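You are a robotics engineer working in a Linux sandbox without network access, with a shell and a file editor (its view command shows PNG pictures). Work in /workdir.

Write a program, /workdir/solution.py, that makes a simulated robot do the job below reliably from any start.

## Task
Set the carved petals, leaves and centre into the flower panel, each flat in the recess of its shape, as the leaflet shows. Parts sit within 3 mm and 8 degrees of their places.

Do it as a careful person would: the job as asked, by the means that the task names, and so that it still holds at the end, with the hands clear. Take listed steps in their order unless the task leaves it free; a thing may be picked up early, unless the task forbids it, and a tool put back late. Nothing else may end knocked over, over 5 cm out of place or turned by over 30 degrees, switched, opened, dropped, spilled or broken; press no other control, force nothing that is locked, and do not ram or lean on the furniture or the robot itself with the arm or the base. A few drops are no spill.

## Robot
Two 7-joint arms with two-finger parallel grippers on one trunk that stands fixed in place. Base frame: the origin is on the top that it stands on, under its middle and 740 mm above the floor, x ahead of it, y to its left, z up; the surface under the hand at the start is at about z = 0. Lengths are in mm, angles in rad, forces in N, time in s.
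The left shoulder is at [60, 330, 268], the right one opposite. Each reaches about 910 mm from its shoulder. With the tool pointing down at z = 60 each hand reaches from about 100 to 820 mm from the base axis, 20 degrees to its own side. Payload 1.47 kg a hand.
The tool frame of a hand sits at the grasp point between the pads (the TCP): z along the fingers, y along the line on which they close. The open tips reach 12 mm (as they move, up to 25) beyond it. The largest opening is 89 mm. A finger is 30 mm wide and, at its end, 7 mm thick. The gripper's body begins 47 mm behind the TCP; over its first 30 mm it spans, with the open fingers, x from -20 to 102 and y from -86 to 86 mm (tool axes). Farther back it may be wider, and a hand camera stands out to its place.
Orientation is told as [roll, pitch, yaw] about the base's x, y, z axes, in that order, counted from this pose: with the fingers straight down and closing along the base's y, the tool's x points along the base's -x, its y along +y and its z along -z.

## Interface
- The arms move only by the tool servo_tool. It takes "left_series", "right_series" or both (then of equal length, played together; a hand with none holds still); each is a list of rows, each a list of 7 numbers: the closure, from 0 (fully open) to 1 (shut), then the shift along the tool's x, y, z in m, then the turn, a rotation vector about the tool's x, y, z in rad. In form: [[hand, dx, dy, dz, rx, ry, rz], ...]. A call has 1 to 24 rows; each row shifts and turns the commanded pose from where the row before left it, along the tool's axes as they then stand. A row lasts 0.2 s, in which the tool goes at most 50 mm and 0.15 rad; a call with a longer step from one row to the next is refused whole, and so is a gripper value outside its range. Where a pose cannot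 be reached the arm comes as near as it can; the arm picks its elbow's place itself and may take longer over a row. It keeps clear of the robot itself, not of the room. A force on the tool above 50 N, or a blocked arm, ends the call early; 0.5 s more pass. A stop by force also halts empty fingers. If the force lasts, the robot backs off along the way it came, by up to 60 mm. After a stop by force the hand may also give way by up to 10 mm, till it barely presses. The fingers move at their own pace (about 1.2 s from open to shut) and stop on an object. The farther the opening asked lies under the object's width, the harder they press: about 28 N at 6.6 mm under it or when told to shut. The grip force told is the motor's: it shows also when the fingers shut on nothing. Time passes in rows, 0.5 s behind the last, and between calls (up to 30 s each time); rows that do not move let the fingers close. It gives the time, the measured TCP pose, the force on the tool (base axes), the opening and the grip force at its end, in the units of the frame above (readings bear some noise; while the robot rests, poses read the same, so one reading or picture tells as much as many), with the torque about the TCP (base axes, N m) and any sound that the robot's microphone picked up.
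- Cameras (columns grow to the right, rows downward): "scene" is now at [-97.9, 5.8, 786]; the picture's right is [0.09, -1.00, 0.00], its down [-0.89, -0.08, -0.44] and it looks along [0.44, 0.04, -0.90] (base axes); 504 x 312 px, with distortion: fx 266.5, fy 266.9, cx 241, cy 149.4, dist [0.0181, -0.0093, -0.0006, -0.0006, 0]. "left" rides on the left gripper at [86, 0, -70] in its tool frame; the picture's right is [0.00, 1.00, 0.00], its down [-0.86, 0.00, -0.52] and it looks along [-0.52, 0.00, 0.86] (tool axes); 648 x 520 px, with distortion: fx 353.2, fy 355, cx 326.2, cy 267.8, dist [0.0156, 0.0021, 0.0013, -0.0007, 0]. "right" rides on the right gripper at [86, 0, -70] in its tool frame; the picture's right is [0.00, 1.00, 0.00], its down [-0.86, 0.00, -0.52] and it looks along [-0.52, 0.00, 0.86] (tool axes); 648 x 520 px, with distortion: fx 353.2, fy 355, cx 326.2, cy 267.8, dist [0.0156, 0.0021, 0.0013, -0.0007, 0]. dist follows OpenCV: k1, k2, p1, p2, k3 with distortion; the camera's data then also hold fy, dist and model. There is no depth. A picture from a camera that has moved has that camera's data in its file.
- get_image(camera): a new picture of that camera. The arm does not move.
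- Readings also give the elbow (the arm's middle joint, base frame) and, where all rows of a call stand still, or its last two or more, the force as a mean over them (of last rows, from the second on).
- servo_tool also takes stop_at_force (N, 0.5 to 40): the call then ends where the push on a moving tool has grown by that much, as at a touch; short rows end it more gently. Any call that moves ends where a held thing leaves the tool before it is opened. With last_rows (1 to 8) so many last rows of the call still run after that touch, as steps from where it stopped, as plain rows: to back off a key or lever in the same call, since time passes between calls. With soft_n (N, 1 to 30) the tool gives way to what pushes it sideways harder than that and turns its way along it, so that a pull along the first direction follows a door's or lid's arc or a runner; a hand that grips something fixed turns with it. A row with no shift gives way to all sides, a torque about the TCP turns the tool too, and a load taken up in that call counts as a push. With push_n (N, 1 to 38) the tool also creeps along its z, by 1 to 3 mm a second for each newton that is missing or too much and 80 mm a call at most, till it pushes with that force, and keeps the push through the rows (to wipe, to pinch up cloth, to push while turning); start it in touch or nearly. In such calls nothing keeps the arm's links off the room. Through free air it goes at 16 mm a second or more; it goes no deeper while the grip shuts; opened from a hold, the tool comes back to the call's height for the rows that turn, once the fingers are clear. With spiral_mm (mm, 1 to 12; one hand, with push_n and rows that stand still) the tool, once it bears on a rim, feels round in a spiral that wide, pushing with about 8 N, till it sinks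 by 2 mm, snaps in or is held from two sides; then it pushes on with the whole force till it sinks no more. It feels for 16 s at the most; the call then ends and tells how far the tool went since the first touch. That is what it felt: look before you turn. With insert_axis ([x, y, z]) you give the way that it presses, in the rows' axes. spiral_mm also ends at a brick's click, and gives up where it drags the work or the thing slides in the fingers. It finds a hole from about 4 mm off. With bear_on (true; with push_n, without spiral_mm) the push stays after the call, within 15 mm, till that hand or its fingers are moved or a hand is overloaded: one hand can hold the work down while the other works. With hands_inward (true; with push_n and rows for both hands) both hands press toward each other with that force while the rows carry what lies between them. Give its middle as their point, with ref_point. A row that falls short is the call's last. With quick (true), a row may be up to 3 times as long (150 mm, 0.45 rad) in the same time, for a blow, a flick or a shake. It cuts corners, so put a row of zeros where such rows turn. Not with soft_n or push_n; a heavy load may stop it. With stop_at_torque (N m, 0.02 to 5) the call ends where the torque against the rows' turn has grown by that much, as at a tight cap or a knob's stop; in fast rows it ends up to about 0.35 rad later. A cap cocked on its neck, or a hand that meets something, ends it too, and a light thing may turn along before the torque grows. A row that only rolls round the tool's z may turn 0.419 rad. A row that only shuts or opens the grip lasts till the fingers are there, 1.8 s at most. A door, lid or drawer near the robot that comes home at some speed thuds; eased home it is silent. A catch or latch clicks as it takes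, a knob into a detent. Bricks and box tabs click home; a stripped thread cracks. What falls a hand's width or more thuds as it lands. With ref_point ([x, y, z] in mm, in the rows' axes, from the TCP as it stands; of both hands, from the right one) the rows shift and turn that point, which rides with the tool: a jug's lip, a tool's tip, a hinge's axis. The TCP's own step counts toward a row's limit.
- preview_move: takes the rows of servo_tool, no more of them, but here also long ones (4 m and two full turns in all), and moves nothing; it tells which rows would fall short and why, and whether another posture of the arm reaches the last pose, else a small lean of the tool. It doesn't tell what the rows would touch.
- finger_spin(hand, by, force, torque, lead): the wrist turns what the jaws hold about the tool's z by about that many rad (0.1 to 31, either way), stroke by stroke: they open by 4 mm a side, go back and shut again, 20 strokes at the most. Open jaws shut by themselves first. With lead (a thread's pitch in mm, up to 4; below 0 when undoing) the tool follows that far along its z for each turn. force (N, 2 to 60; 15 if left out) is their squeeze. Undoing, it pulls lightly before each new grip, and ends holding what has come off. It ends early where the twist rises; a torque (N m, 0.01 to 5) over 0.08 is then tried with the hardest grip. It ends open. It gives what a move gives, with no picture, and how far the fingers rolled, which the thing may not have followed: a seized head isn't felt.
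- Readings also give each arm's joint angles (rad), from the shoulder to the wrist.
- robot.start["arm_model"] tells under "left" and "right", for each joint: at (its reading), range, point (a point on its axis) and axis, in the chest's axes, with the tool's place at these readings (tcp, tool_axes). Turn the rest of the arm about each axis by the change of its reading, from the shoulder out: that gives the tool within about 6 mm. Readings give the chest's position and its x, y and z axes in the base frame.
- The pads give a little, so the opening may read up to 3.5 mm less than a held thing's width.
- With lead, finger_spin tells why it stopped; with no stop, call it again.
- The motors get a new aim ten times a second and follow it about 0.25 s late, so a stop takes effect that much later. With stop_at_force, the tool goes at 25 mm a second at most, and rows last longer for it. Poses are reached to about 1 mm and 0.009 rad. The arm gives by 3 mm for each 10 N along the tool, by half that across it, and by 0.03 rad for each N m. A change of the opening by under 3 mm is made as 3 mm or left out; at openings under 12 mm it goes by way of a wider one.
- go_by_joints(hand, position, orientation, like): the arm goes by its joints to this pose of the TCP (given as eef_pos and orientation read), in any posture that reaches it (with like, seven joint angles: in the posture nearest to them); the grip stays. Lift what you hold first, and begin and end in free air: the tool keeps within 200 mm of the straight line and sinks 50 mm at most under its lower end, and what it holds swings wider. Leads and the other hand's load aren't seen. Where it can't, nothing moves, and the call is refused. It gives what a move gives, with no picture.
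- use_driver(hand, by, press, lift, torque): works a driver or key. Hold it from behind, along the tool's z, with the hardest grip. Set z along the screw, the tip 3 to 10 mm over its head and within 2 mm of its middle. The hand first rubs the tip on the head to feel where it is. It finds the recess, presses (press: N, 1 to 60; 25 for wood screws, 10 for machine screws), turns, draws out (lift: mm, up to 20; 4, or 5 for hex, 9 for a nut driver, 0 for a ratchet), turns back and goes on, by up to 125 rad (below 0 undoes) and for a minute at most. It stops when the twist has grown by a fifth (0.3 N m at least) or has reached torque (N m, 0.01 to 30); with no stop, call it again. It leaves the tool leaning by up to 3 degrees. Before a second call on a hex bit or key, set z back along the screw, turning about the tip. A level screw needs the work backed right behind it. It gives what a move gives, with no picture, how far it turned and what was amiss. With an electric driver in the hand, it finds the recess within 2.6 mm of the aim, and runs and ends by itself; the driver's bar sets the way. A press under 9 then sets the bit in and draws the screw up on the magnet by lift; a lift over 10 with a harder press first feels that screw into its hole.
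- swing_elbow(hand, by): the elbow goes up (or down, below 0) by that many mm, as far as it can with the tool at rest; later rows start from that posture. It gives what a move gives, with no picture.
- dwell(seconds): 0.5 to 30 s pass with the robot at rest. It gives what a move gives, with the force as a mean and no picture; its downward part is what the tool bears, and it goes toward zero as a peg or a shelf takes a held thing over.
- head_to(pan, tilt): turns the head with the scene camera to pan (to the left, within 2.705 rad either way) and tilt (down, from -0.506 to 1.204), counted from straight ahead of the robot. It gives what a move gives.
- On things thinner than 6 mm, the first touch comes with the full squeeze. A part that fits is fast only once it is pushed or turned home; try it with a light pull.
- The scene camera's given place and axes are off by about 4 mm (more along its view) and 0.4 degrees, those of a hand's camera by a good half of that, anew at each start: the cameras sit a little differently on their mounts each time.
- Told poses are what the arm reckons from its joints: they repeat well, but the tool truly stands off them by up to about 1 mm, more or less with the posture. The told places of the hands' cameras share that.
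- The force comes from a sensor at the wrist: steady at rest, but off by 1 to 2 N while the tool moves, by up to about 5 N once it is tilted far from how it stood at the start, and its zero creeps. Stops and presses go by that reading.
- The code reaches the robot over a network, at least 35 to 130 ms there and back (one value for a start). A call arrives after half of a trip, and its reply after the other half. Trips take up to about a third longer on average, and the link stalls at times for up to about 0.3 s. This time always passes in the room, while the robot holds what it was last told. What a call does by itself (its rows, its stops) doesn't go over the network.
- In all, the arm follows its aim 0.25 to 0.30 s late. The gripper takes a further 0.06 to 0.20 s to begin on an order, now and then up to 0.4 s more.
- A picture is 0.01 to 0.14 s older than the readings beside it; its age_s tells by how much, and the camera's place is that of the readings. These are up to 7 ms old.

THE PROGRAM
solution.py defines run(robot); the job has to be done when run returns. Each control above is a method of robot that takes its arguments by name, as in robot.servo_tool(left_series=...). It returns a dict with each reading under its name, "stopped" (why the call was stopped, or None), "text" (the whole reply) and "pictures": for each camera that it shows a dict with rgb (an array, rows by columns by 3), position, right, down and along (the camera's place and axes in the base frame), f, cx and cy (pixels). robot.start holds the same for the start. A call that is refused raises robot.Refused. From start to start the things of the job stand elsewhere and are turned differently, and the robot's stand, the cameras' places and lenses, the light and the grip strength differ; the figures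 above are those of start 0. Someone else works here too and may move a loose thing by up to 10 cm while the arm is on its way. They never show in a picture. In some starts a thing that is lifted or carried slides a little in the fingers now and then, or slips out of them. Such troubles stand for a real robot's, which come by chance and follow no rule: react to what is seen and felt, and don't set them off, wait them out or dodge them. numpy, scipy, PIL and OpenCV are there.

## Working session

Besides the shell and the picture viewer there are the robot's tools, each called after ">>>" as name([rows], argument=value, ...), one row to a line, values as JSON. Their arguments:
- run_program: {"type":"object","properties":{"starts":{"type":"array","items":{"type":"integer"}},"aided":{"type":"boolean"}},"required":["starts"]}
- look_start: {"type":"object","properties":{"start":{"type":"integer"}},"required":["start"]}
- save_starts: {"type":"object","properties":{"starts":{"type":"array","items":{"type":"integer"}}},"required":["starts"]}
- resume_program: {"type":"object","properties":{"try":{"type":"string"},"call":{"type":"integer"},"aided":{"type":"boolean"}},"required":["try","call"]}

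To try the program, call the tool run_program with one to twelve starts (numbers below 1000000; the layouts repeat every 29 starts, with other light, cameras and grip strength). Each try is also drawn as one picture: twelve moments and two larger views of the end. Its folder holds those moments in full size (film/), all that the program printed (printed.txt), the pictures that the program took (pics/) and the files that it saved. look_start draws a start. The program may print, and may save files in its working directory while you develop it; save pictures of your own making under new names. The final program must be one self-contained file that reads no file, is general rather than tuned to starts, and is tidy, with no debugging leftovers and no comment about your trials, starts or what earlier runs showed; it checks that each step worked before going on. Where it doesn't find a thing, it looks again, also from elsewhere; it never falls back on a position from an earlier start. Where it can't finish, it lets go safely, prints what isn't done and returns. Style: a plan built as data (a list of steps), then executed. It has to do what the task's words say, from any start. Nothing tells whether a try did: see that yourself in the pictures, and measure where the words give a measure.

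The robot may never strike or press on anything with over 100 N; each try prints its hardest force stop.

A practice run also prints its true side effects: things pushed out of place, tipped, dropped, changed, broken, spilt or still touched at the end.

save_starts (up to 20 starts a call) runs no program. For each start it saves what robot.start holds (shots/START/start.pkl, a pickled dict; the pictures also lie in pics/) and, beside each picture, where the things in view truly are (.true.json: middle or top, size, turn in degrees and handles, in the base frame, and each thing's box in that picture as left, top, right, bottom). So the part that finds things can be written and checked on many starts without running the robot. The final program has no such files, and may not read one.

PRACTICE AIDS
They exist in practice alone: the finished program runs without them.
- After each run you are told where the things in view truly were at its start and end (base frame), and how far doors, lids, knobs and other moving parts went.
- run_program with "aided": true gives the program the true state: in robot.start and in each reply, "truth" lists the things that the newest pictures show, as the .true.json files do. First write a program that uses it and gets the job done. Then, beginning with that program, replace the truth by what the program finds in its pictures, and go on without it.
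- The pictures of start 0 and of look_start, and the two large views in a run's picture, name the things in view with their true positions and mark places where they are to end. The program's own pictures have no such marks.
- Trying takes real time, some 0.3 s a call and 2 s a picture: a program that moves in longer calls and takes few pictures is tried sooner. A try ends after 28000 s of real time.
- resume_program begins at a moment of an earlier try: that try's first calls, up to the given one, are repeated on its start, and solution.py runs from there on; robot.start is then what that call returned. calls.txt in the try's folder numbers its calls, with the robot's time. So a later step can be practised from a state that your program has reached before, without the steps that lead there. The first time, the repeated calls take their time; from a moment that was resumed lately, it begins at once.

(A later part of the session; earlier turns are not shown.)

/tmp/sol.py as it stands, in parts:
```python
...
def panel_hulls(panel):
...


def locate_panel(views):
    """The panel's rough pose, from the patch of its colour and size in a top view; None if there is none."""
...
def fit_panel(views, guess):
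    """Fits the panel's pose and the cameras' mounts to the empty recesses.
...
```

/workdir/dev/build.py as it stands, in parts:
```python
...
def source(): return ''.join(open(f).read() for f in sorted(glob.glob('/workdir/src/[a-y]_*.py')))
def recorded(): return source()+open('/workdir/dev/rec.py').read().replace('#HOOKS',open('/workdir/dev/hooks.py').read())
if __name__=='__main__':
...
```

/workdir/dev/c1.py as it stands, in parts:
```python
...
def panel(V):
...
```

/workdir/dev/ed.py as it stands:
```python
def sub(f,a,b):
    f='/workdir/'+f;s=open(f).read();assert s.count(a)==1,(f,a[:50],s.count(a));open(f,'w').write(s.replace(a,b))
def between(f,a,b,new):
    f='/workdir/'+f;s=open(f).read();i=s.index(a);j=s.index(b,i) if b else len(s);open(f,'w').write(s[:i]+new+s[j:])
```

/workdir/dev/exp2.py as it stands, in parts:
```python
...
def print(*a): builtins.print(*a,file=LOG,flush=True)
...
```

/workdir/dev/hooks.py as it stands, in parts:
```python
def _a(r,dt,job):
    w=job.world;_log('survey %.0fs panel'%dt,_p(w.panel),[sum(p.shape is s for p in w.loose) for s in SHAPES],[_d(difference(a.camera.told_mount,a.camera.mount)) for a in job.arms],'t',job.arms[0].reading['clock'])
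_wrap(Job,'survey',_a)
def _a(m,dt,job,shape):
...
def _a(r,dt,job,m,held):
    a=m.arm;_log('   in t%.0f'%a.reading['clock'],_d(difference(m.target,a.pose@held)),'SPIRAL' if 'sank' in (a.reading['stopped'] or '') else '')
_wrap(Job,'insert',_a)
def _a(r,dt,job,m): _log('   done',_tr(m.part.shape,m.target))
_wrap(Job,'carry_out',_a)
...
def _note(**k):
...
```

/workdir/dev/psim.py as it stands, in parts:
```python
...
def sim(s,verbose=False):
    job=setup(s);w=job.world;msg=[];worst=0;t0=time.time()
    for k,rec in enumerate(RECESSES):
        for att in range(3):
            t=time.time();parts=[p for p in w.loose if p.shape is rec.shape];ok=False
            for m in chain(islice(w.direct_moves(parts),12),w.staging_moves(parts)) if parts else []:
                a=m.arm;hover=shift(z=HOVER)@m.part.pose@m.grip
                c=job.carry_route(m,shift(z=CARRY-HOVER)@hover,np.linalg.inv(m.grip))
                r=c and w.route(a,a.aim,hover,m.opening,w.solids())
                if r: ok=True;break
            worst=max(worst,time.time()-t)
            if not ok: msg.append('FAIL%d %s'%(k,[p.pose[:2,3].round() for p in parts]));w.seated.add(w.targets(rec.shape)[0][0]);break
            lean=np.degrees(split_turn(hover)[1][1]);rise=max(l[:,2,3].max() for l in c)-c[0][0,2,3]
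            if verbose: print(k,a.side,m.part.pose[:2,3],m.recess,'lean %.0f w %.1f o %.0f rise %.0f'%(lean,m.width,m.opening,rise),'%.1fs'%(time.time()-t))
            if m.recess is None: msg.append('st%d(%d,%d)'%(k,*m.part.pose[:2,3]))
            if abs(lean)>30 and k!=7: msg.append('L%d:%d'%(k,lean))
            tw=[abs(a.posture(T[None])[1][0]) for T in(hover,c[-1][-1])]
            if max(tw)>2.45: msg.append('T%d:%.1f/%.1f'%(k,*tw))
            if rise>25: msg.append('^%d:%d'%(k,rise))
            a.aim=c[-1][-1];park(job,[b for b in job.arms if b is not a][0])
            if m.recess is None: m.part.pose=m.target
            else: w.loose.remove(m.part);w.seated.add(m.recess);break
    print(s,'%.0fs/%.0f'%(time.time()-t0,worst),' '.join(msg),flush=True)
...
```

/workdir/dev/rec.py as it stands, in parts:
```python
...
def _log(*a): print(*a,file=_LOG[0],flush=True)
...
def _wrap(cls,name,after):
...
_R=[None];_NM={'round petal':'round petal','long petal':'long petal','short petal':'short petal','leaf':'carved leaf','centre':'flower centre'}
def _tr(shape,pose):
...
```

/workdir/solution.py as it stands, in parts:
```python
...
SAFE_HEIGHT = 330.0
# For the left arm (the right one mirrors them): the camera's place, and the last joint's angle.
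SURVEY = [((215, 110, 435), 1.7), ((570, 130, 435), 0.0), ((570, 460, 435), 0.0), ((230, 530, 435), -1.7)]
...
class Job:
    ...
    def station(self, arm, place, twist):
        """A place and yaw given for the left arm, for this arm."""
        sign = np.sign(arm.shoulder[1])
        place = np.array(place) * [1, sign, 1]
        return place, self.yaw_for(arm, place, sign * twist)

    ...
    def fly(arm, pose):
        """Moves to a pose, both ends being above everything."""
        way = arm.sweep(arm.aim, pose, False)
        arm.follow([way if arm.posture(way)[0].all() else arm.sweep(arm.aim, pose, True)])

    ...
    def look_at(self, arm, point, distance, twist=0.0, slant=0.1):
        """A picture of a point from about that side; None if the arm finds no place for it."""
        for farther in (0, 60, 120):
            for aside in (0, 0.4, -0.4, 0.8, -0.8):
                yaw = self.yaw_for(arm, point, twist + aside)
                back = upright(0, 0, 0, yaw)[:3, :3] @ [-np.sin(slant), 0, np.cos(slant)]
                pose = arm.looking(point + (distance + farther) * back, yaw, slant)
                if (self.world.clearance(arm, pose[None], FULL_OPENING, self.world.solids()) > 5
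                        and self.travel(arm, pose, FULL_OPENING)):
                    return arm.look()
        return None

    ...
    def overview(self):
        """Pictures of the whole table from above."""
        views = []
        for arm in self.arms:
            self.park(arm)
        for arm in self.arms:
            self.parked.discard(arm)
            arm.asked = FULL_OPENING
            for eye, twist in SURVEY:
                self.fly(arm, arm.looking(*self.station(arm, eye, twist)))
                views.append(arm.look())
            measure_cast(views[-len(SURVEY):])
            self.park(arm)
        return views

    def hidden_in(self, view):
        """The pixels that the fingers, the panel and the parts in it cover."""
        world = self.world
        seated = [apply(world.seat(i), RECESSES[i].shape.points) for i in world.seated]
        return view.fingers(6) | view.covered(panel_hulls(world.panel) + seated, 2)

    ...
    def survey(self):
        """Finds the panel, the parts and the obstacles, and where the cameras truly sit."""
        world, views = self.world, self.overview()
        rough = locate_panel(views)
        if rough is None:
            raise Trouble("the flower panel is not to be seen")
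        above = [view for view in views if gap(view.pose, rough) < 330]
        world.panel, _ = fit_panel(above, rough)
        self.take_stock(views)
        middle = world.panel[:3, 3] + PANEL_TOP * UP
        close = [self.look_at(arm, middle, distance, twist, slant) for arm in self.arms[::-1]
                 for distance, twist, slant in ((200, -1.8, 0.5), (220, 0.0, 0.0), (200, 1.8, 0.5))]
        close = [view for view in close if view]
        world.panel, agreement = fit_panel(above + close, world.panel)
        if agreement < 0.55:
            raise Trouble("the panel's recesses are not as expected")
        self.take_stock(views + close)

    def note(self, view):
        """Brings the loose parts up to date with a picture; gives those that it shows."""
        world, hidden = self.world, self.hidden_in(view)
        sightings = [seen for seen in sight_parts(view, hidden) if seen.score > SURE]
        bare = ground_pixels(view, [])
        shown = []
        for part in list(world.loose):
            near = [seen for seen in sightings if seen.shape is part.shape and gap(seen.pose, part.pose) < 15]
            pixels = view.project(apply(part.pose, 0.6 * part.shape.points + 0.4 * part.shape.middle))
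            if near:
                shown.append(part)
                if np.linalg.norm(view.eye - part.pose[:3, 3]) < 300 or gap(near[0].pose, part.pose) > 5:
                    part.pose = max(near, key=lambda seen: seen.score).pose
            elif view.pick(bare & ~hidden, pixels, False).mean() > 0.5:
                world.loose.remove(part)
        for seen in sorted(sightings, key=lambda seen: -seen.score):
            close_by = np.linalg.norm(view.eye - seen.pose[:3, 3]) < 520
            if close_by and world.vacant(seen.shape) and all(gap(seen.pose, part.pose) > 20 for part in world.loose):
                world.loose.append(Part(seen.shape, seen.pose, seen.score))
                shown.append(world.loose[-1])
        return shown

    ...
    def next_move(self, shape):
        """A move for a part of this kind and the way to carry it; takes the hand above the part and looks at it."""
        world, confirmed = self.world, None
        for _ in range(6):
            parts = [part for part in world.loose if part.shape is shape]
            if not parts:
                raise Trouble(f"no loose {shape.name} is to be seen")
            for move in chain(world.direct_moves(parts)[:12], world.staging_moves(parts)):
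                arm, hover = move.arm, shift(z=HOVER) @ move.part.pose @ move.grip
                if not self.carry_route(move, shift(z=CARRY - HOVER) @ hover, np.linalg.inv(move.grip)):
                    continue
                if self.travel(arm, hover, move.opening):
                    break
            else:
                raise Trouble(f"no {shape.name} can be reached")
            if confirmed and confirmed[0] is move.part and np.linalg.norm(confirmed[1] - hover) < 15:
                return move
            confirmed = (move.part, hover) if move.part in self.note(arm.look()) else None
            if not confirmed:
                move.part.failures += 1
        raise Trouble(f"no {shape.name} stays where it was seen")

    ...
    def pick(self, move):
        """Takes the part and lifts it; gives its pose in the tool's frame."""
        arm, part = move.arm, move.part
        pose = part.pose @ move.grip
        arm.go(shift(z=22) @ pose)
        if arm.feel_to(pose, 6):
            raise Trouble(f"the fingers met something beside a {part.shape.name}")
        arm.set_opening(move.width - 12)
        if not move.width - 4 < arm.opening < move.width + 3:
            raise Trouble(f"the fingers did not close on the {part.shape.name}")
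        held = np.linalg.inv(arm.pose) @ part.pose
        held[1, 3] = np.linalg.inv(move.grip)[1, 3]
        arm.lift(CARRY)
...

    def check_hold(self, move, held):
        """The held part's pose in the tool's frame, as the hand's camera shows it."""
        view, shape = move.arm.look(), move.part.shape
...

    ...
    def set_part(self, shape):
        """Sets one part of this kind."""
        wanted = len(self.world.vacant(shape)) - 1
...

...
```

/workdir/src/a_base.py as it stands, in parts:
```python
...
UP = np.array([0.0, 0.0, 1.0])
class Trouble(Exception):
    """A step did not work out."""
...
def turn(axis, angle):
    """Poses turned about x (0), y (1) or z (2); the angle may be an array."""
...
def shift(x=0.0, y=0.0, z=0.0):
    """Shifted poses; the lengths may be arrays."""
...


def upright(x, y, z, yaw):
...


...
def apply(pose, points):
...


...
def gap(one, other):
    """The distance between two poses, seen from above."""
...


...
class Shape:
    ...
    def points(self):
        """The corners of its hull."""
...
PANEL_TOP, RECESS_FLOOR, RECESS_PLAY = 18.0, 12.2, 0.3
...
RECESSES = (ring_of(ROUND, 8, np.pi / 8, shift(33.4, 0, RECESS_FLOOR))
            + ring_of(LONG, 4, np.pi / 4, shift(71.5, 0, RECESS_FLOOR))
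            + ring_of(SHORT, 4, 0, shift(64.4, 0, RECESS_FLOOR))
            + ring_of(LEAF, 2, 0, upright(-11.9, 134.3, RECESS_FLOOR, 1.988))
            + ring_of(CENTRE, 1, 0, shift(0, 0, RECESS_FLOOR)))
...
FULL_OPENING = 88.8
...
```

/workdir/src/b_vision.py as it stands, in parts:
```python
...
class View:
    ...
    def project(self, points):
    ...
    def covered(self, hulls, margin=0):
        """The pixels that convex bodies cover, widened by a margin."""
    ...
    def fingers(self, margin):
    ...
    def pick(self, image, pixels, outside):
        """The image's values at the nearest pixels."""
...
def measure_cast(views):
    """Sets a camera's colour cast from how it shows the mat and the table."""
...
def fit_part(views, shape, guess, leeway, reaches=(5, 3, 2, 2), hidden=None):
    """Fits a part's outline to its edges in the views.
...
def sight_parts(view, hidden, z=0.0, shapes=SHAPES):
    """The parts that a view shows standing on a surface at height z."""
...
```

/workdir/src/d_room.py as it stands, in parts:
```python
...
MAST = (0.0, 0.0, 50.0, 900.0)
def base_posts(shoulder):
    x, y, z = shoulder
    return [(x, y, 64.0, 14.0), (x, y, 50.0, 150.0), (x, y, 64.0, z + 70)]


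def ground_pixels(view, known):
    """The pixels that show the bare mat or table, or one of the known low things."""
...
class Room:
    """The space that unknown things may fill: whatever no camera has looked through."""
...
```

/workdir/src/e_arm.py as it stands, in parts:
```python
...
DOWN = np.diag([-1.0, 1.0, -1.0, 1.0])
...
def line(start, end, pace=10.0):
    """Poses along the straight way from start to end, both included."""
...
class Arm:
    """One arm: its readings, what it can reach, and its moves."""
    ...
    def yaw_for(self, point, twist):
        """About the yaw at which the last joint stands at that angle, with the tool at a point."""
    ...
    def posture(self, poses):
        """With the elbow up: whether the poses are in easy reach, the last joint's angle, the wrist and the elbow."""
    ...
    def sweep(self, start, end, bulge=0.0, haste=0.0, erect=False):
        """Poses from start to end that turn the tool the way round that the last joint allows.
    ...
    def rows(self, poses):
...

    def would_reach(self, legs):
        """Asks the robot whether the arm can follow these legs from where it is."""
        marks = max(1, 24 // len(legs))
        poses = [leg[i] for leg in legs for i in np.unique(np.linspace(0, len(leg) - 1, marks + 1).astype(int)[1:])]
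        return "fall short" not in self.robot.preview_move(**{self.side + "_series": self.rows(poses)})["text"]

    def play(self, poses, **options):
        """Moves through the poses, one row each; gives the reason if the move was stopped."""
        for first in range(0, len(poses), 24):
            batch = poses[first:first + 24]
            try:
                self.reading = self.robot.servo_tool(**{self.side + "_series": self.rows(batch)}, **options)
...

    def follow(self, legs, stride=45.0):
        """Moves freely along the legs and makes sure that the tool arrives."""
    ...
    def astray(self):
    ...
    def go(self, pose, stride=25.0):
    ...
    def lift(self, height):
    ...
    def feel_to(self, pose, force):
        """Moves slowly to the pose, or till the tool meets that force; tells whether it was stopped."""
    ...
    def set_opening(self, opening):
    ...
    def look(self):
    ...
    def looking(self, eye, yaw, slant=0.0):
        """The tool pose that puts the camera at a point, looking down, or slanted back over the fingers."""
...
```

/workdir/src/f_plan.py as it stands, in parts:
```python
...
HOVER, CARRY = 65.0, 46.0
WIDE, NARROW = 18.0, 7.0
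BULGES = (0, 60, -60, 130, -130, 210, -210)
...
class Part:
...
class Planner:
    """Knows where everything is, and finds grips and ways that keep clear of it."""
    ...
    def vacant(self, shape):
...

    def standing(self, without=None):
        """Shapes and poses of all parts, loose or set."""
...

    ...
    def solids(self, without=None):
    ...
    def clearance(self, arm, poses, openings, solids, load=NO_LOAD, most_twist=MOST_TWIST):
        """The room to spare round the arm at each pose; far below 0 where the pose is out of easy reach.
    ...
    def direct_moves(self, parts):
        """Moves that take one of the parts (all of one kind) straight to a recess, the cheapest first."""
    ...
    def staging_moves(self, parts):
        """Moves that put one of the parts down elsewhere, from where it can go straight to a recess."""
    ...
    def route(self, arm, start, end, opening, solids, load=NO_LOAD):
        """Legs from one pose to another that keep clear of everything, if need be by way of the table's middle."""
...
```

View /workdir/dev/o.png

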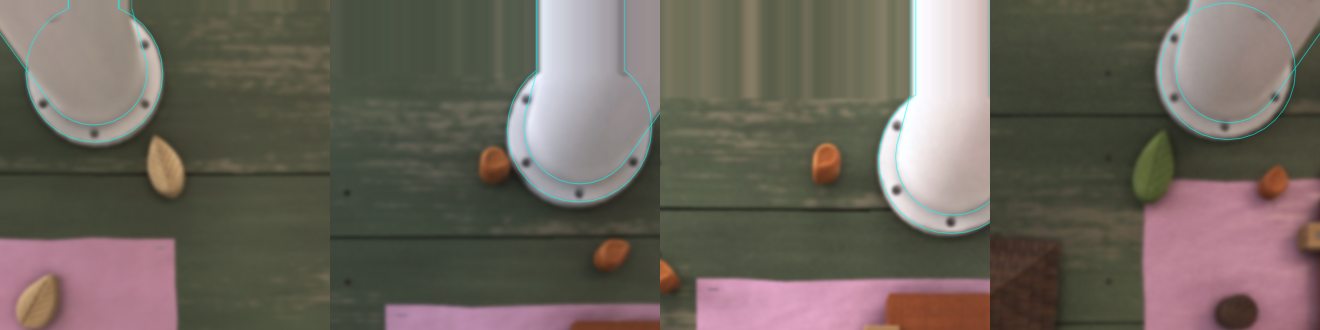

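```bash
cd /workdir/dev && export OMP_NUM_THREADS=1 OPENBLAS_NUM_THREADS=1; python - <<'E'
from ed import *
sub('src/d_room.py','(x, y, 64.0, z + 70)]','(x, y, 55.0, z + 40)]')
E
cat > ../src/g_job.py <<'E'


# ---------------------------------------------------------------- the job

SAFE_HEIGHT = 330.0
# For the left arm (the right one mirrors them): the camera's place, and the last joint's angle.
SURVEY = [((215, 110, 435), 1.7), ((570, 130, 435), 0.0), ((570, 460, 435), 0.0), ((230, 530, 435), -1.7)]
SECOND_SURVEY = [((300, 20, 435), 1.2), ((620, 250, 435), 0.0), ((420, 620, 435), -0.8), ((120, 560, 435), -1.9)]
PARKED = ((370, 570, SAFE_HEIGHT + 15), -0.8)
SURE = 0.74
HELD = np.array([2.0, 2.0, 0.15, 0.002, 0.002, 0.08])
SLID = np.array([5.0, 5.0, 5.0, 0.2, 0.2, 0.2])
SEATED_WITHIN = 1.5


class Job:
    def __init__(self, robot):
        self.arms = [Arm(robot, "left"), Arm(robot, "right")]
        self.world = Planner(self.arms)
        self.parked = set()
        self.views, self.known = [], []

    # ---- getting about

    @staticmethod
    def station(arm, place, twist):
        """A place and yaw given for the left arm, for this arm."""
        sign = np.sign(arm.shoulder[1])
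        place = np.array(place) * [1, sign, 1]
        return place, arm.yaw_for(place, sign * twist)

    @staticmethod
    def fly(arm, pose):
        """Moves to a pose, both ends being above everything."""
        ways = [arm.sweep(arm.aim, pose, bulge) for bulge in BULGES]
        arm.follow([min(ways, key=lambda way: np.sum(~arm.posture(way)[0]))])

    def travel(self, arm, pose, opening, then=()):
        """Takes an empty hand to a pose, if there is a way and the arm could go on along the further legs."""
        legs = self.world.route(arm, arm.aim, pose, max(opening, arm.opening), self.world.solids())
        if not legs:
            return False
        for other in self.arms:
            if other is not arm:
                self.park(other)
        if not arm.would_reach([*legs, *then]):
            return False
        self.parked.discard(arm)
        arm.asked = opening
        arm.follow(legs)
        return True

    def park(self, arm):
        if arm in self.parked:
            return
        place, yaw = self.station(arm, *PARKED)
        pose = upright(*place, yaw) @ DOWN
        legs = self.world.room and self.world.route(arm, arm.aim, pose, arm.opening, self.world.solids())
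        if legs:
            arm.follow(legs)
        else:
            arm.go(shift(z=max(0, SAFE_HEIGHT - arm.aim[2, 3])) @ arm.aim, 45)
            self.fly(arm, pose)
        self.parked.add(arm)

    def look_at(self, arm, point, distance, twist=0.0, slant=0.1):
        """A picture of a point from about that side; None if the arm finds no place for it."""
        for farther, aside in product((0, 60, 120), (0, 0.4, -0.4, 0.8, -0.8)):
            yaw = arm.yaw_for(point, twist + aside)
            back = turn(2, yaw)[:3, :3] @ [-np.sin(slant), 0, np.cos(slant)]
            pose = arm.looking(point + (distance + farther) * back, yaw, slant)
            if (self.world.clearance(arm, pose[None], FULL_OPENING, self.world.solids()) > 5
                    and self.travel(arm, pose, FULL_OPENING)):
                return arm.look()
        return None

    # ---- looking

    def raise_hands(self):
        for arm in self.arms:
            arm.asked = FULL_OPENING
            arm.go(shift(z=max(0, SAFE_HEIGHT - arm.aim[2, 3])) @ arm.aim, 45)
        for arm in sorted(self.arms, key=lambda arm: -abs(arm.aim[1, 3])):
            arm.go(arm.aim @ turn(2, np.clip(arm.twist, -1.5, 1.5) - arm.twist), 45)
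            self.park(arm)

    def overview(self, stations):
        """Pictures of the whole table from above."""
        views = []
        self.clear_hands()
        for arm in self.arms:
            self.parked.discard(arm)
            arm.asked = FULL_OPENING
            for eye, twist in stations:
                self.fly(arm, arm.looking(*self.station(arm, eye, twist)))
                views.append(arm.look())
            measure_cast(views[-len(stations):])
            self.park(arm)
        return views

    def hidden_in(self, view):
        """The pixels that the fingers, the panel and the parts in it cover."""
        world = self.world
        seated = [apply(world.seat(i), RECESSES[i].shape.points) for i in world.seated]
        return view.fingers(6) | view.covered(panel_hulls(world.panel) + seated, 1)

    def map_room(self):
        """Takes whatever the survey shows, other than the panel and the parts, for obstacles."""
        world = self.world
        self.known += [apply(pose, shape.points) for shape, pose in world.standing()]
        posts = [MAST] + [post for arm in self.arms for post in base_posts(arm.shoulder)]
        world.room = Room(self.views, panel_hulls(world.panel) + self.known, posts)

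    def take_stock(self, views):
        """Finds the loose parts in pictures of the whole table."""
        world = self.world
        sightings = [seen for view in views for seen in sight_parts(view, self.hidden_in(view))]
        world.loose = []
        for seen in sorted(sightings, key=lambda seen: -seen.score):
            if world.missing(seen.shape) and seen.score > SURE and all(gap(seen.pose, p.pose) > 20 for p in world.loose):
                world.loose.append(Part(seen.shape, seen.pose))
        self.map_room()

    def survey(self):
        """Finds the panel, the parts and the obstacles, and where the cameras truly sit."""
        world = self.world
        self.views = self.overview(SURVEY)
        rough = locate_panel(self.views)
        if rough is None:
            raise Trouble("the flower panel is not to be seen")
        above = [view for view in self.views if gap(view.pose, rough) < 330]
        world.panel, _ = fit_panel(above, rough)
        self.take_stock(self.views)
        middle = world.panel[:3, 3] + PANEL_TOP * UP
        close = [self.look_at(arm, middle, distance, twist, slant) for arm in self.arms[::-1]
                 for distance, twist, slant in ((200, -1.8, 0.5), (220, 0.0, 0.0), (200, 1.8, 0.5))]
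        close = [view for view in close if view]
        world.panel, agreement = fit_panel(above + close, world.panel)
        if agreement < 0.55:
            raise Trouble("the panel's recesses are not as expected")
        self.views += close
        self.take_stock(self.views)

    def note(self, view):
        """Brings the loose parts up to date with a picture; gives those that it shows."""
        world, hidden = self.world, self.hidden_in(view)
        sightings = [seen for seen in sight_parts(view, hidden) if seen.score > SURE]
        bare = ground_pixels(view, []) & ~hidden
        shown = []
        for part in list(world.loose):
            near = [seen for seen in sightings if seen.shape is part.shape and gap(seen.pose, part.pose) < 15]
            pixels = view.project(apply(part.pose, 0.6 * part.shape.points + 0.4 * part.shape.middle))
            if near:
                shown.append(part)
                if np.linalg.norm(view.eye - part.pose[:3, 3]) < 300 or gap(near[0].pose, part.pose) > 5:
                    part.pose = max(near, key=lambda seen: seen.score).pose
            elif view.pick(bare, pixels, False).mean() > 0.5:
                world.loose.remove(part)
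        for seen in sorted(sightings, key=lambda seen: -seen.score):
            close_by = np.linalg.norm(view.eye - seen.pose[:3, 3]) < 520
            if close_by and world.vacant(seen.shape) and all(gap(seen.pose, part.pose) > 20 for part in world.loose):
                world.loose.append(Part(seen.shape, seen.pose))
                shown.append(world.loose[-1])
        return shown

    def search_near(self, arm, shape, point):
        """Looks round a point for a part that has gone astray."""
        for distance, twist, slant in ((260, 0.0, 0.1), (200, 1.7, 0.5), (200, -1.7, 0.5)):
            view = self.look_at(arm, point, distance, twist, slant)
            if view:
                self.note(view)

    # ---- handling one part

    def next_move(self, shape):
        """A move for a part of this kind; takes the hand above the part and makes sure that it is there."""
        world, confirmed = self.world, None
        for _ in range(6):
            parts = [part for part in world.loose if part.shape is shape]
            if not parts:
                self.take_stock(self.overview(SECOND_SURVEY))
                parts = [part for part in world.loose if part.shape is shape]
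            if not parts:
                raise Trouble(f"no loose {shape.name} is to be seen")
            for move in chain(islice(world.direct_moves(parts), 12), world.staging_moves(parts)):
                grasp, held = move.part.pose @ move.grip, np.linalg.inv(move.grip)
                hover, lifted = shift(z=HOVER) @ grasp, shift(z=CARRY - move.part.pose[2, 3]) @ grasp
                carry = self.carry_route(move, lifted, held, move.target)
                if carry and self.travel(move.arm, hover, move.opening, [
                        line(hover, grasp), line(grasp, lifted), *carry, line(carry[-1][-1], move.target @ move.grip)]):
                    break
            else:
                raise Trouble(f"no {shape.name} can be reached")
            if confirmed and confirmed[0] is move.part and np.linalg.norm(confirmed[1] - hover) < 15:
                return move
            confirmed = (move.part, hover) if move.part in self.note(move.arm.look()) else None
            if not confirmed:
                move.part.failures += 1
        raise Trouble(f"no {shape.name} stays where it was seen")

    def carry_route(self, move, start, held, target):
        end = shift(z=CARRY - target[2, 3]) @ target @ np.linalg.inv(held)
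        load = apply(held, move.part.shape.points[::3])
        return self.world.route(move.arm, start, end, move.width, self.world.solids(move.part), load)

    def carry(self, move, held, target):
        legs = self.carry_route(move, move.arm.aim, held, target)
        if not legs:
            raise Trouble(f"there is no way to carry the {move.part.shape.name}")
        move.arm.follow(legs, 30)

    def grasp(self, move):
        """Closes the fingers on the part; gives its pose in the tool's frame."""
        arm, part = move.arm, move.part
        pose = part.pose @ move.grip
        arm.go(shift(z=22) @ pose)
        if arm.feel_to(pose, 6):
            raise Trouble(f"the fingers met something beside a {part.shape.name}")
        arm.set_opening(move.width - 12)
        if not move.width - 4 < arm.opening < move.width + 3:
            raise Trouble(f"the fingers did not close on the {part.shape.name}")
        held = np.linalg.inv(arm.pose) @ part.pose
        held[1, 3] = np.linalg.inv(move.grip)[1, 3]
        return held

    def check_hold(self, move, held):
        """The held part's pose in the tool's frame, as the hand's camera shows it."""
        view, shape = move.arm.look(), move.part.shape
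        fit = fit_part([view], shape, view.tool @ held, HELD, (6, 4, 3, 2, 2))
        return np.linalg.inv(view.tool) @ fit.pose

    def insert(self, move, held):
        """Lowers the held part into its recess, feeling for it if need be; tells whether it went in."""
        arm = move.arm
        seat = move.target @ np.linalg.inv(held)
        arm.go(shift(z=11) @ seat)
        arm.feel_to(shift(z=-2) @ seat, 3)
        if arm.pose[2, 3] - seat[2, 3] > SEATED_WITHIN:
            arm.play([arm.aim] * 2, push_n=6, spiral_mm=3, insert_axis=[float(c) for c in -arm.aim[2, :3]])
        return arm.pose[2, 3] - seat[2, 3] < SEATED_WITHIN

    def put_down(self, move, held, target):
        """Stands the held part on the table."""
        arm, pose = move.arm, target @ np.linalg.inv(held)
        self.carry(move, held, target)
        arm.go(shift(z=12) @ pose)
        arm.feel_to(shift(z=-3) @ pose, 3)
        move.part.pose = target

    def deliver(self, move, held):
        """Takes the grasped part to its target, or else back to where it was."""
        arm, part = move.arm, move.part
        arm.lift(CARRY - part.pose[2, 3])
        held = self.check_hold(move, held)
        if move.recess is None:
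            self.put_down(move, held, move.target)
            return
        self.carry(move, held, move.target)
        for _ in range(2):
            held = self.check_hold(move, held)
            if self.insert(move, held):
                self.world.loose.remove(part)
                self.world.seated.add(move.recess)
                return
            arm.lift(CARRY - PANEL_TOP)
        part.failures += 1
        self.put_down(move, held, part.pose)

    def carry_out(self, move):
        arm, part = move.arm, move.part
        try:
            held = self.grasp(move)
        except Trouble:
            part.failures += 1
            arm.set_opening(move.opening)
            arm.lift(CARRY)
            return
        try:
            self.deliver(move, held)
        except Dropped:
            self.world.loose.remove(part)
            self.search_near(arm, part.shape, (arm.pose @ held)[:3, 3] * [1, 1, 0])
            return
        arm.set_opening(move.width + NARROW)
        arm.lift(CARRY)
        arm.look()

    def set_part(self, shape):
        """Sets one part of this kind."""
        wanted = len(self.world.vacant(shape)) - 1
        for _ in range(6):
            self.carry_out(self.next_move(shape))
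            if len(self.world.vacant(shape)) <= wanted:
                return
        raise Trouble(f"a {shape.name} would not go into its recess")

    def clear_hands(self):
        for arm in self.arms:
            self.park(arm)


# The leaflet's order.
PLAN = ([(Job.raise_hands,), (Job.survey,)]
        + [(Job.set_part, recess.shape) for recess in RECESSES]
        + [(Job.clear_hands,)])


def run(robot):
    job = Job(robot)
    for step, *arguments in PLAN:
        try:
            step(job, *arguments)
        except Trouble as trouble:
            print("Not done:", trouble)
E
python - <<'E'
from ed import *
sub('src/f_plan.py','''    def standing(self''','''    def missing(self, shape):
        """Whether fewer loose parts of this kind are known than are still needed."""
        return len(self.vacant(shape)) > sum(part.shape is shape for part in self.loose)

    def standing(self''')
between('src/e_arm.py','    def would_reach','    def play','''    def would_reach(self, legs):
        """Asks the robot whether the arm can follow these legs from where it is."""
        spare_rows = (24 - len(legs)) / sum(len(leg) for leg in legs)
        poses = [leg[round(i)] for leg in legs
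                 for i in np.linspace(0, len(leg) - 1, 2 + int(spare_rows * len(leg)))[1:]]
        try:
            return "fall short" not in self.robot.preview_move(**{self.side + "_series": self.rows(poses)})["text"]
        except self.robot.Refused:
            return False

''')
sub('dev/psim.py',"np.linalg.inv(m.grip))","np.linalg.inv(m.grip),m.target)")
sub('dev/hooks.py',"_log('   in t%.0f'%a.reading['clock'],","_log('   in' if r else '   NOT IN','t%.0f'%a.reading['clock'],")
sub('dev/hooks.py',"def _a(r,dt,job,m): _log('   done',_tr(m.part.shape,m.target))","def _a(r,dt,job,m): _log('   done',_tr(m.part.shape,m.target));_note(kind='done',shape=m.part.shape.name,target=m.target,recess=m.recess,seated=set(job.world.seated),panel=job.world.panel)\n_wrap(Job,'grasp',lambda *a:None);_wrap(Job,'deliver',lambda *a:None);_wrap(Job,'set_part',lambda *a:None)\n_wrap(Job,'search_near',lambda r,dt,job,arm,shape,pt:(_log('   SEARCH',pt,'missing',job.world.missing(shape),[(t['centre'],t['tilt']) for t in _R[0].truth or [] if t['name']==_NM[shape.name] and np.hypot(*(t['centre']-pt)[:2])<120]),_note(kind='search',shape=shape.name,point=pt,seated=set(job.world.seated),panel=job.world.panel)))")
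sub('dev/hooks.py',"'t',job.arms[0].reading['clock'])","'t',job.arms[0].reading['clock']);_note(kind='survey',panel=w.panel,loose=[(p.shape.name,p.pose) for p in w.loose],filled=np.packbits(w.room.filled))")
E
(python psim.py 12 1 > /tmp/p1.txt &  python psim.py 11 25 > /tmp/p2.txt; wait); cat /tmp/p1.txt /tmp/p2.txt; python build.py
```

```text
12 10s/2 st7(483,-152) T7:2.6/2.6 st11(145,395) L11:-34
1 9s/1 st7(91,-405)
11 11s/1 ^0:100 ^2:50 L6:-34 st7(426,-297) ^7:65 L10:-35 L11:43 T11:2.6/2.4 ^11:67
25 14s/2 st6(165,-286) st7(162,-90) T7:2.7/2.6 T10:2.5/0.2 T11:2.5/2.5 ^11:66 st15(43,207) st17(148,-398) L17:-35
```

>>> run_program(starts=[0,1,3], aided=true)

```text
start 0: the program ran to its end; ended at 506 s after 350 calls; force stops 0; side effects: fp long4 is still touched; picture: runs/013_start0/film.png
truly, at the start (base frame, mm): round petal middle [505.0, -386.0, 10.0], turned 164.0 degrees; round petal middle [370.0, -375.0, 10.0], turned -71.0 degrees; round petal middle [291.0, -273.0, 10.0], turned 165.0 degrees; round petal middle [384.0, -146.0, 10.0], turned 59.0 degrees; round petal middle [273.0, -358.0, 10.0], turned 59.0 degrees; round petal middle [88.0, -183.0, 10.0], turned 59.0 degrees; round petal middle [460.0, -295.0, 10.0], turned -177.0 degrees; round petal middle [486.0, -249.0, 10.0], turned 176.0 degrees; long petal middle [77.0, 115.0, 8.0], turned -46.0 degrees; long petal middle [235.0, 447.0, 8.0], turned 2.0 degrees; long petal middle [357.0, 418.0, 8.0], turned -155.0 degrees; long petal middle [367.0, 314.0, 8.0], turned 177.0 degrees; short petal middle [503.0, 338.0, 8.0], turned 98.0 degrees; short petal middle [471.0, 472.0, 8.0], turned 92.0 degrees; short petal middle [163.0, 213.0, 8.0], turned 103.0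 degrees; short petal middle [203.0, 294.0, 8.0], turned -126.0 degrees
truly, at the end (base frame, mm): round petal middle [245.0, 15.0, 26.0], turned 164.0 degrees; round petal middle [312.0, -93.0, 28.0], turned 12.0 degrees; round petal middle [262.0, 31.0, 22.0], turned 113.0 degrees; round petal middle [384.0, -146.0, 10.0], turned 59.0 degrees; round petal middle [286.0, 31.0, 22.0], turned 67.0 degrees; round petal middle [241.0, -15.0, 26.0], turned 125.0 degrees; round petal middle [262.0, -31.0, 25.0], turned -121.0 degrees; round petal middle [214.0, -3.0, 23.0], turned 80.0 degrees; long petal middle [324.0, -50.0, 20.0], turned -45.0 degrees; long petal middle [235.0, 447.0, 8.0], turned 2.0 degrees; long petal middle [224.0, 51.0, 20.0], turned 135.0 degrees; long petal middle [370.0, 571.0, 325.0], turned 2.0 degrees; short petal middle [504.0, 339.0, 8.0], turned 99.0 degrees; short petal middle [471.0, 472.0, 8.0], turned 92.0 degrees; short petal middle [163.0, 213.0, 8.0], turned 103.0 degrees; short petal middle [179.0, 66.0, 26.0], turned -143.0 degrees
Not done: the left hand did not arrive
Not done: the right hand did not arrive
Not done: the right hand did not arrive
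Not done: the right hand did not arrive
Not done: the right hand did not arrive
Not done: the right hand did not arrive
Not done: the left hand did not arrive
Not done: the left hand did not arrive
Not done: the left hand did not arrive
Not done: the left hand did not arrive
Not done: the right hand did not arrive
Not done: the right hand did not arrive
Not done: the right hand did not arrive

start 1: the program ran to its end; ended at 395 s after 239 calls; force stops 0; side effects: fp lobe6 is still touched; picture: runs/013_start1/film.png
truly, at the start (base frame, mm): round petal middle [566.0, -480.0, 10.0], turned -22.0 degrees; round petal middle [423.0, -475.0, 10.0], turned -121.0 degrees; round petal middle [289.0, -395.0, 10.0], turned 112.0 degrees; round petal middle [458.0, -205.0, 10.0], turned -178.0 degrees; round petal middle [481.0, -469.0, 10.0], turned -41.0 degrees; round petal middle [90.0, -405.0, 10.0], turned -107.0 degrees; round petal middle [169.0, -300.0, 10.0], turned -64.0 degrees; round petal middle [369.0, -425.0, 10.0], turned -49.0 degrees; long petal middle [419.0, 345.0, 8.0], turned -90.0 degrees; long petal middle [142.0, 112.0, 8.0], turned -169.0 degrees; long petal middle [249.0, 144.0, 8.0], turned 66.0 degrees; short petal middle [463.0, -9.0, 8.0], turned -75.0 degrees; short petal middle [351.0, 184.0, 8.0], turned -15.0 degrees; short petal middle [373.0, 247.0, 8.0], turned -142.0 degrees; short petal middle [236.0, 312.0, 8.0], turned 156.0 degrees; carved leaf middle [544.0, 191.0, 8.0], turned 57.0 degrees
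truly, at the end (base frame, mm): round petal middle [337.0, -119.0, 22.0], turned 67.0 degrees; round petal middle [293.0, -162.0, 22.0], turned -158.0 degrees; round petal middle [293.0, -137.0, 22.0], turned 159.0 degrees; round petal middle [311.0, -120.0, 22.0], turned 113.0 degrees; round petal middle [89.0, -406.0, 19.0], turned -107.0 degrees; round petal middle [311.0, -181.0, 22.0], turned -109.0 degrees; round petal middle [355.0, -137.0, 22.0], turned 25.0 degrees; long petal middle [419.0, 345.0, 8.0], turned -90.0 degrees; long petal middle [142.0, 112.0, 8.0], turned -169.0 degrees; long petal middle [249.0, 144.0, 8.0], turned 66.0 degrees; long petal middle [138.0, 192.0, 8.0], turned -13.0 degrees; short petal middle [351.0, 184.0, 8.0], turned -15.0 degrees; short petal middle [373.0, 247.0, 8.0], turned -142.0 degrees; short petal middle [236.0, 312.0, 8.0], turned 156.0 degrees; carved leaf middle [163.0, -88.0, 8.0], turned 78.0 degrees; flower centre middle [165.0, 17.0, 16.0], turned -76.0 degrees
Not done: the right hand did not arrive
Not done: no round petal can be reached
Not done: the right hand did not arrive
Not done: the right hand did not arrive
Not done: the right hand did not arrive
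Not done: the right hand did not arrive
Not done: the right hand did not arrive
Not done: the right hand did not arrive
Not done: the right hand did not arrive
Not done: the right hand did not arrive
Not done: the right hand did not arrive
Not done: the right hand did not arrive
Not done: the right hand did not arrive
Not done: the right hand did not arrive

start 3: the program ran to its end; ended at 485 s after 326 calls; force stops 0; side effects: fp heart1 is still touched; picture: runs/013_start3/film.png
truly, at the start (base frame, mm): round petal middle [301.0, -366.0, 10.0], turned -34.0 degrees; round petal middle [459.0, -164.0, 10.0], turned 82.0 degrees; round petal middle [447.0, -44.0, 10.0], turned 13.0 degrees; round petal middle [357.0, -350.0, 10.0], turned 53.0 degrees; round petal middle [228.0, -355.0, 10.0], turned 114.0 degrees; round petal middle [138.0, -99.0, 10.0], turned 109.0 degrees; round petal middle [533.0, -387.0, 10.0], turned 129.0 degrees; round petal middle [568.0, -312.0, 10.0], turned 31.0 degrees; long petal middle [205.0, 344.0, 8.0], turned -151.0 degrees; long petal middle [297.0, 262.0, 8.0], turned 120.0 degrees; long petal middle [401.0, 323.0, 8.0], turned 25.0 degrees; long petal middle [484.0, 291.0, 8.0], turned -154.0 degrees; short petal middle [159.0, 249.0, 8.0], turned -153.0 degrees; short petal middle [430.0, 439.0, 8.0], turned 26.0 degrees; short petal middle [170.0, 89.0, 8.0], turned 45.0 degrees; short petal middle [291.0, 430.0, 8.0], turned 128.0 degrees
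truly, at the end (base frame, mm): round petal middle [337.0, -19.0, 22.0], turned 68.0 degrees; round petal middle [325.0, 9.0, 22.0], turned -87.0 degrees; round petal middle [294.0, -63.0, 26.0], turned 173.0 degrees; round petal middle [228.0, -355.0, 10.0], turned 114.0 degrees; round petal middle [312.0, -19.0, 22.0], turned 112.0 degrees; round petal middle [294.0, -36.0, 25.0], turned 163.0 degrees; round petal middle [323.0, -47.0, 23.0], turned -1.0 degrees; long petal middle [205.0, 344.0, 8.0], turned -151.0 degrees; long petal middle [292.0, 22.0, 26.0], turned 104.0 degrees; long petal middle [375.0, -100.0, 20.0], turned -46.0 degrees; long petal middle [269.0, 2.0, 29.0], turned 130.0 degrees; short petal middle [159.0, 249.0, 8.0], turned -153.0 degrees; short petal middle [324.0, -114.0, 20.0], turned -89.0 degrees; short petal middle [260.0, -50.0, 20.0], turned -180.0 degrees; short petal middle [388.0, -50.0, 20.0], turned -1.0 degrees; carved leaf middle [335.0, -183.0, 20.0], turned -66.0 degrees
Not done: the right hand did not arrive
Not done: the right hand did not arrive
Not done: the right hand did not arrive
Not done: the right hand did not arrive
Not done: the right hand did not arrive
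Not done: the left hand did not arrive
Not done: the left hand did not arrive
Not done: the left hand did not arrive
Not done: the left hand did not arrive
Not done: the left hand did not arrive
Not done: the left hand did not arrive
Not done: the left hand did not arrive
```

```bash
cd /workdir; cut -c1-210 runs/013_start0/log.txt | head -70
```

```text
survey 48s panel (273.1 0.1 0.0 y0.0 t0.0) [8, 4, 4, 2, 1] ['[1.6 1.1 2.8 | 0.1 -0.2 0.1]', '[-5.3 -1.1 1.1 | -0.2 0.1 0.2]'] t 104.5
#57 t121 MOVE left round petal (289.8 -272.9 0.2 y165.4 t0.0) -> 2 w23.1 o41 lean [-0.  0.] twist -0.95/-0.80 j3 -0.37 (6s) truth-est [ 1.2 -0.1 -0.5] yaw -0.4 tilt 0
   hold [1.0 -1.0 -0.0 | 0.0 -0.0 -1.1] w 22.8 truth-est [ 0.2  1.7 -0.3] yaw -0.2 tilt 0
   hold [0.2 -0.1 0.1 | 0.0 -0.0 -1.3] w 22.8 truth-est [-0.   0.5 -0.5] yaw 1.6 tilt 1
  #67 t150  ['the left tool went since the first touch: [0.4, 0.1, 0.1]']
   in t150 [0.5 -0.1 0.0 | -0.0 0.3 -0.1] 
  #70 TROUBLE in carry_out the left hand did not arrive
  #70 TROUBLE in set_part the left hand did not arrive
#76 t166 MOVE right round petal (505.0 -385.6 1.9 y164.7 t0.1) -> 3 w26.5 o44 lean [0. 0.] twist -1.44/-0.66 j3 -1.54 (5s) truth-est [ 0.  -0.4 -2.2] yaw -0.7 tilt 0
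   hold [-0.2 1.3 -0.0 | -0.0 -0.0 0.7] w 26.5 truth-est [-0.  -1.5 -1.3] yaw -1.4 tilt 0
   hold [-0.8 1.4 -0.0 | -0.0 -0.0 0.1] w 26.5 truth-est [-0.1 -2.7 -1.5] yaw -0.8 tilt 0
  #85 TROUBLE in insert the right hand did not arrive
  #85 TROUBLE in deliver the right hand did not arrive
  #85 TROUBLE in carry_out the right hand did not arrive
  #85 TROUBLE in set_part the right hand did not arrive
#96 t186 MOVE right round petal (459.1 -295.3 0.2 y-175.7 t0.0) -> 3 w26.5 o44 lean [-0.  0.] twist -1.57/-0.78 j3 -1.48 (6s) truth-est [ 0.9  0.3 -0.5] yaw -1.3 tilt 0
   hold [-0.5 -0.0 0.1 | 0.0 0.0 0.6] w 26.5 truth-est [0.2 0.5 0.2] yaw -1.9 tilt 0
   hold [-0.5 1.1 -0.1 | -0.0 -0.0 -0.1] w 26.5 truth-est [ 1.3 -0.9  0.4] yaw -2.2 tilt 1
  #105 TROUBLE in insert the right hand did not arrive
  #105 TROUBLE in deliver the right hand did not arrive
  #105 TROUBLE in carry_out the right hand did not arrive
  #105 TROUBLE in set_part the right hand did not arrive
  #108 TROUBLE in next_move the right hand did not arrive
  #108 TROUBLE in set_part the right hand did not arrive
#116 t207 MOVE right round petal (370.0 -375.7 1.7 y-72.8 t0.1) -> 1 w26.5 o44 lean [-0.  0.] twist -0.45/0.28 j3 -1.24 (4s) truth-est [ 0.   0.7 -2. ] yaw 1.8 tilt 0
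   hold [1.2 0.7 -0.1 | -0.0 0.0 0.6] w 26.5 truth-est [-0.8 -0.5 -1.8] yaw 0.2 tilt 0
  #122 t216 stopped in row 15 (right hand): the held thing left the tool; the commanded pose is now the measured one []
  #122 TROUBLE in deliver a part slipped out of the right hand
   SEARCH [307.72 -67.71   0.  ] missing True [([244.0, 16.0, 26.0], 63), ([311.0, -95.0, 28.0], 180), ([262.0, 31.0, 22.0], 0), ([384.0, -146.0, 10.0], 0), ([261.0, -31.0, 25.0], 147)]
   done truth-est [-23.9   0.   -0.5] yaw 44.5 tilt 0
#137 t236 MOVE right round petal (486.4 -249.4 1.3 y177.1 t0.0) -> 3 w23.0 o41 lean [0. 0.] twist -0.29/0.24 j3 -1.65 (4s) truth-est [-0.4  0.4 -1.6] yaw -1.1 tilt 0
   hold [0.6 0.6 -0.1 | -0.0 0.0 -0.1] w 22.8 truth-est [-0.5 -1.  -0.8] yaw -1.0 tilt 0
   hold [-0.1 0.2 0.0 | 0.0 -0.0 -1.1] w 22.8 truth-est [-0.7 -0.9 -1.1] yaw 0.4 tilt 0
  #146 TROUBLE in insert the right hand did not arrive
  #146 TROUBLE in deliver the right hand did not arrive
  #146 TROUBLE in carry_out the right hand did not arrive
  #146 TROUBLE in set_part the right hand did not arrive
  #149 TROUBLE in next_move the right hand did not arrive
  #149 TROUBLE in set_part the right hand did not arrive
#157 t262 MOVE right round petal (272.7 -359.5 0.5 y58.4 t0.0) -> 1 w26.2 o44 lean [ -0. -10.] twist 0.11/0.67 j3 -0.91 (6s) truth-est [ 0.3  1.5 -0.8] yaw 0.6 tilt 0
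   hold [0.3 0.3 -0.1 | -0.0 -0.0 3.7] w 26.0 truth-est [-0.5 -0.5  0.2] yaw -2.1 tilt 0
   hold [-0.0 0.0 0.1 | 0.0 -0.0 -2.9] w 26.0 truth-est [-0.3  0.4 -0.7] yaw 0.4 tilt 0
  #167 t282  ['the right tool went since the first touch: [-0.4, 0.6, 0.1]']
   in t282 [0.6 0.2 0.3 | -0.4 -0.2 -0.6] SPIRAL
   done truth-est [ 0.1  0.  -0.5] yaw -0.5 tilt 0
#176 t299 MOVE left round petal (87.8 -182.2 1.0 y58.2 t0.0) -> 3 w26.5 o44 lean [ -0. -28.] twist -0.65/-0.71 j3 0.19 (6s) truth-est [ 0.2 -0.8 -1.3] yaw 0.8 tilt 0
  #178 TROUBLE in grasp the left hand did not arrive
   done truth-est [1.8 2.1 3.5] yaw -0.5 tilt 66
#185 t306 MOVE left round petal (87.4 -183.1 0.8 y60.1 t0.0) -> 3 w26.5 o44 lean [  0. -28.] twist -0.67/-0.73 j3 0.20 (3s) truth-est [ 0.6  0.1 -1.1] yaw -1.1 tilt 0
   hold [1.1 -1.5 -0.1 | 0.0 -0.0 -2.1] w 26.5 truth-est [-0.6  1.  -0.8] yaw 1.0 tilt 0
   hold [-0.0 -0.1 -0.1 | 0.0 -0.0 -1.5] w 26.5 truth-est [-0.8 -1.7 -0.3] yaw 2.9 tilt 0
  #194 TROUBLE in insert the left hand did not arrive
  #194 TROUBLE in deliver the left hand did not arrive
  #194 TROUBLE in carry_out the left hand did not arrive
  #194 TROUBLE in set_part the left hand did not arrive
  #197 TROUBLE in next_move the left hand did not arrive
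  #197 TROUBLE in set_part the left hand did not arrive
#202 t324 MOVE left long petal (355.6 418.0 0.1 y-155.1 t0.0) -> 9 w32.2 o50 lean [ 0. -0.] twist -0.14/-0.34 j3 -0.53 (2s) truth-est [ 1.4 -0.1 -0.2] yaw 0.1 tilt 0
   hold [1.2 -0.2 -0.1 | 0.0 -0.0 0.3] w 32.1 truth-est [0.1 1.1 0.5] yaw -0.2 tilt 0
   hold [-0.0 0.0 -0.0 | -0.0 -0.0 0.0] w 32.1 truth-est [ 0.9  0.3 -0.2] yaw 0.3 tilt 0
  #212 t347  ['the left tool went since the first touch: [2.2, -1.5, -5.7]']
   in t347 [1.1 -1.5 -0.2 | -0.1 -0.3 1.1] SPIRAL
   done truth-est [ 1.5 -0.6 -0.3] yaw 1.0 tilt 0
#220 t353 MOVE left long petal (75.8 114.9 0.6 y-46.3 t0.0) -> 11 w32.2 o50 lean [  0. -10.] twist -0.53/-0.44 j3 0.16 (3s) truth-est [ 1.2  0.1 -0.7] yaw 0.3 tilt 0
   hold [0.6 -1.7 -0.1 | -0.0 -0.0 0.2] w 32.1 truth-est [-0.6  1.   0.2] yaw 0.1 tilt 0
   hold [-0.1 0.2 -0.1 | -0.0 -0.0 0.0] w 32.1 truth-est [-0.5  0.7  0.3] yaw 0.2 tilt 0
   in t364 [-0.0 -0.7 0.0 | -0.1 0.0 -0.2] 
   done truth-est [ 0.3  0.4 -0.3] yaw -0.0 tilt 0
#237 t371 MOVE left long petal (365.8 314.7 -0.2 y177.1 t0.0) -> 10 w56.7 o75 lean [ 0. -0.] twist 1.57/1.30 j3 -0.66 (3s) truth-est [ 1.2 -0.7  0.1] yaw -0.1 tilt 0
   hold [-0.8 -1.0 -0.2 | -0.0 0.0 0.5] w 56.0 truth-est [1.  0.1 0.8] yaw -0.6 tilt 0
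```

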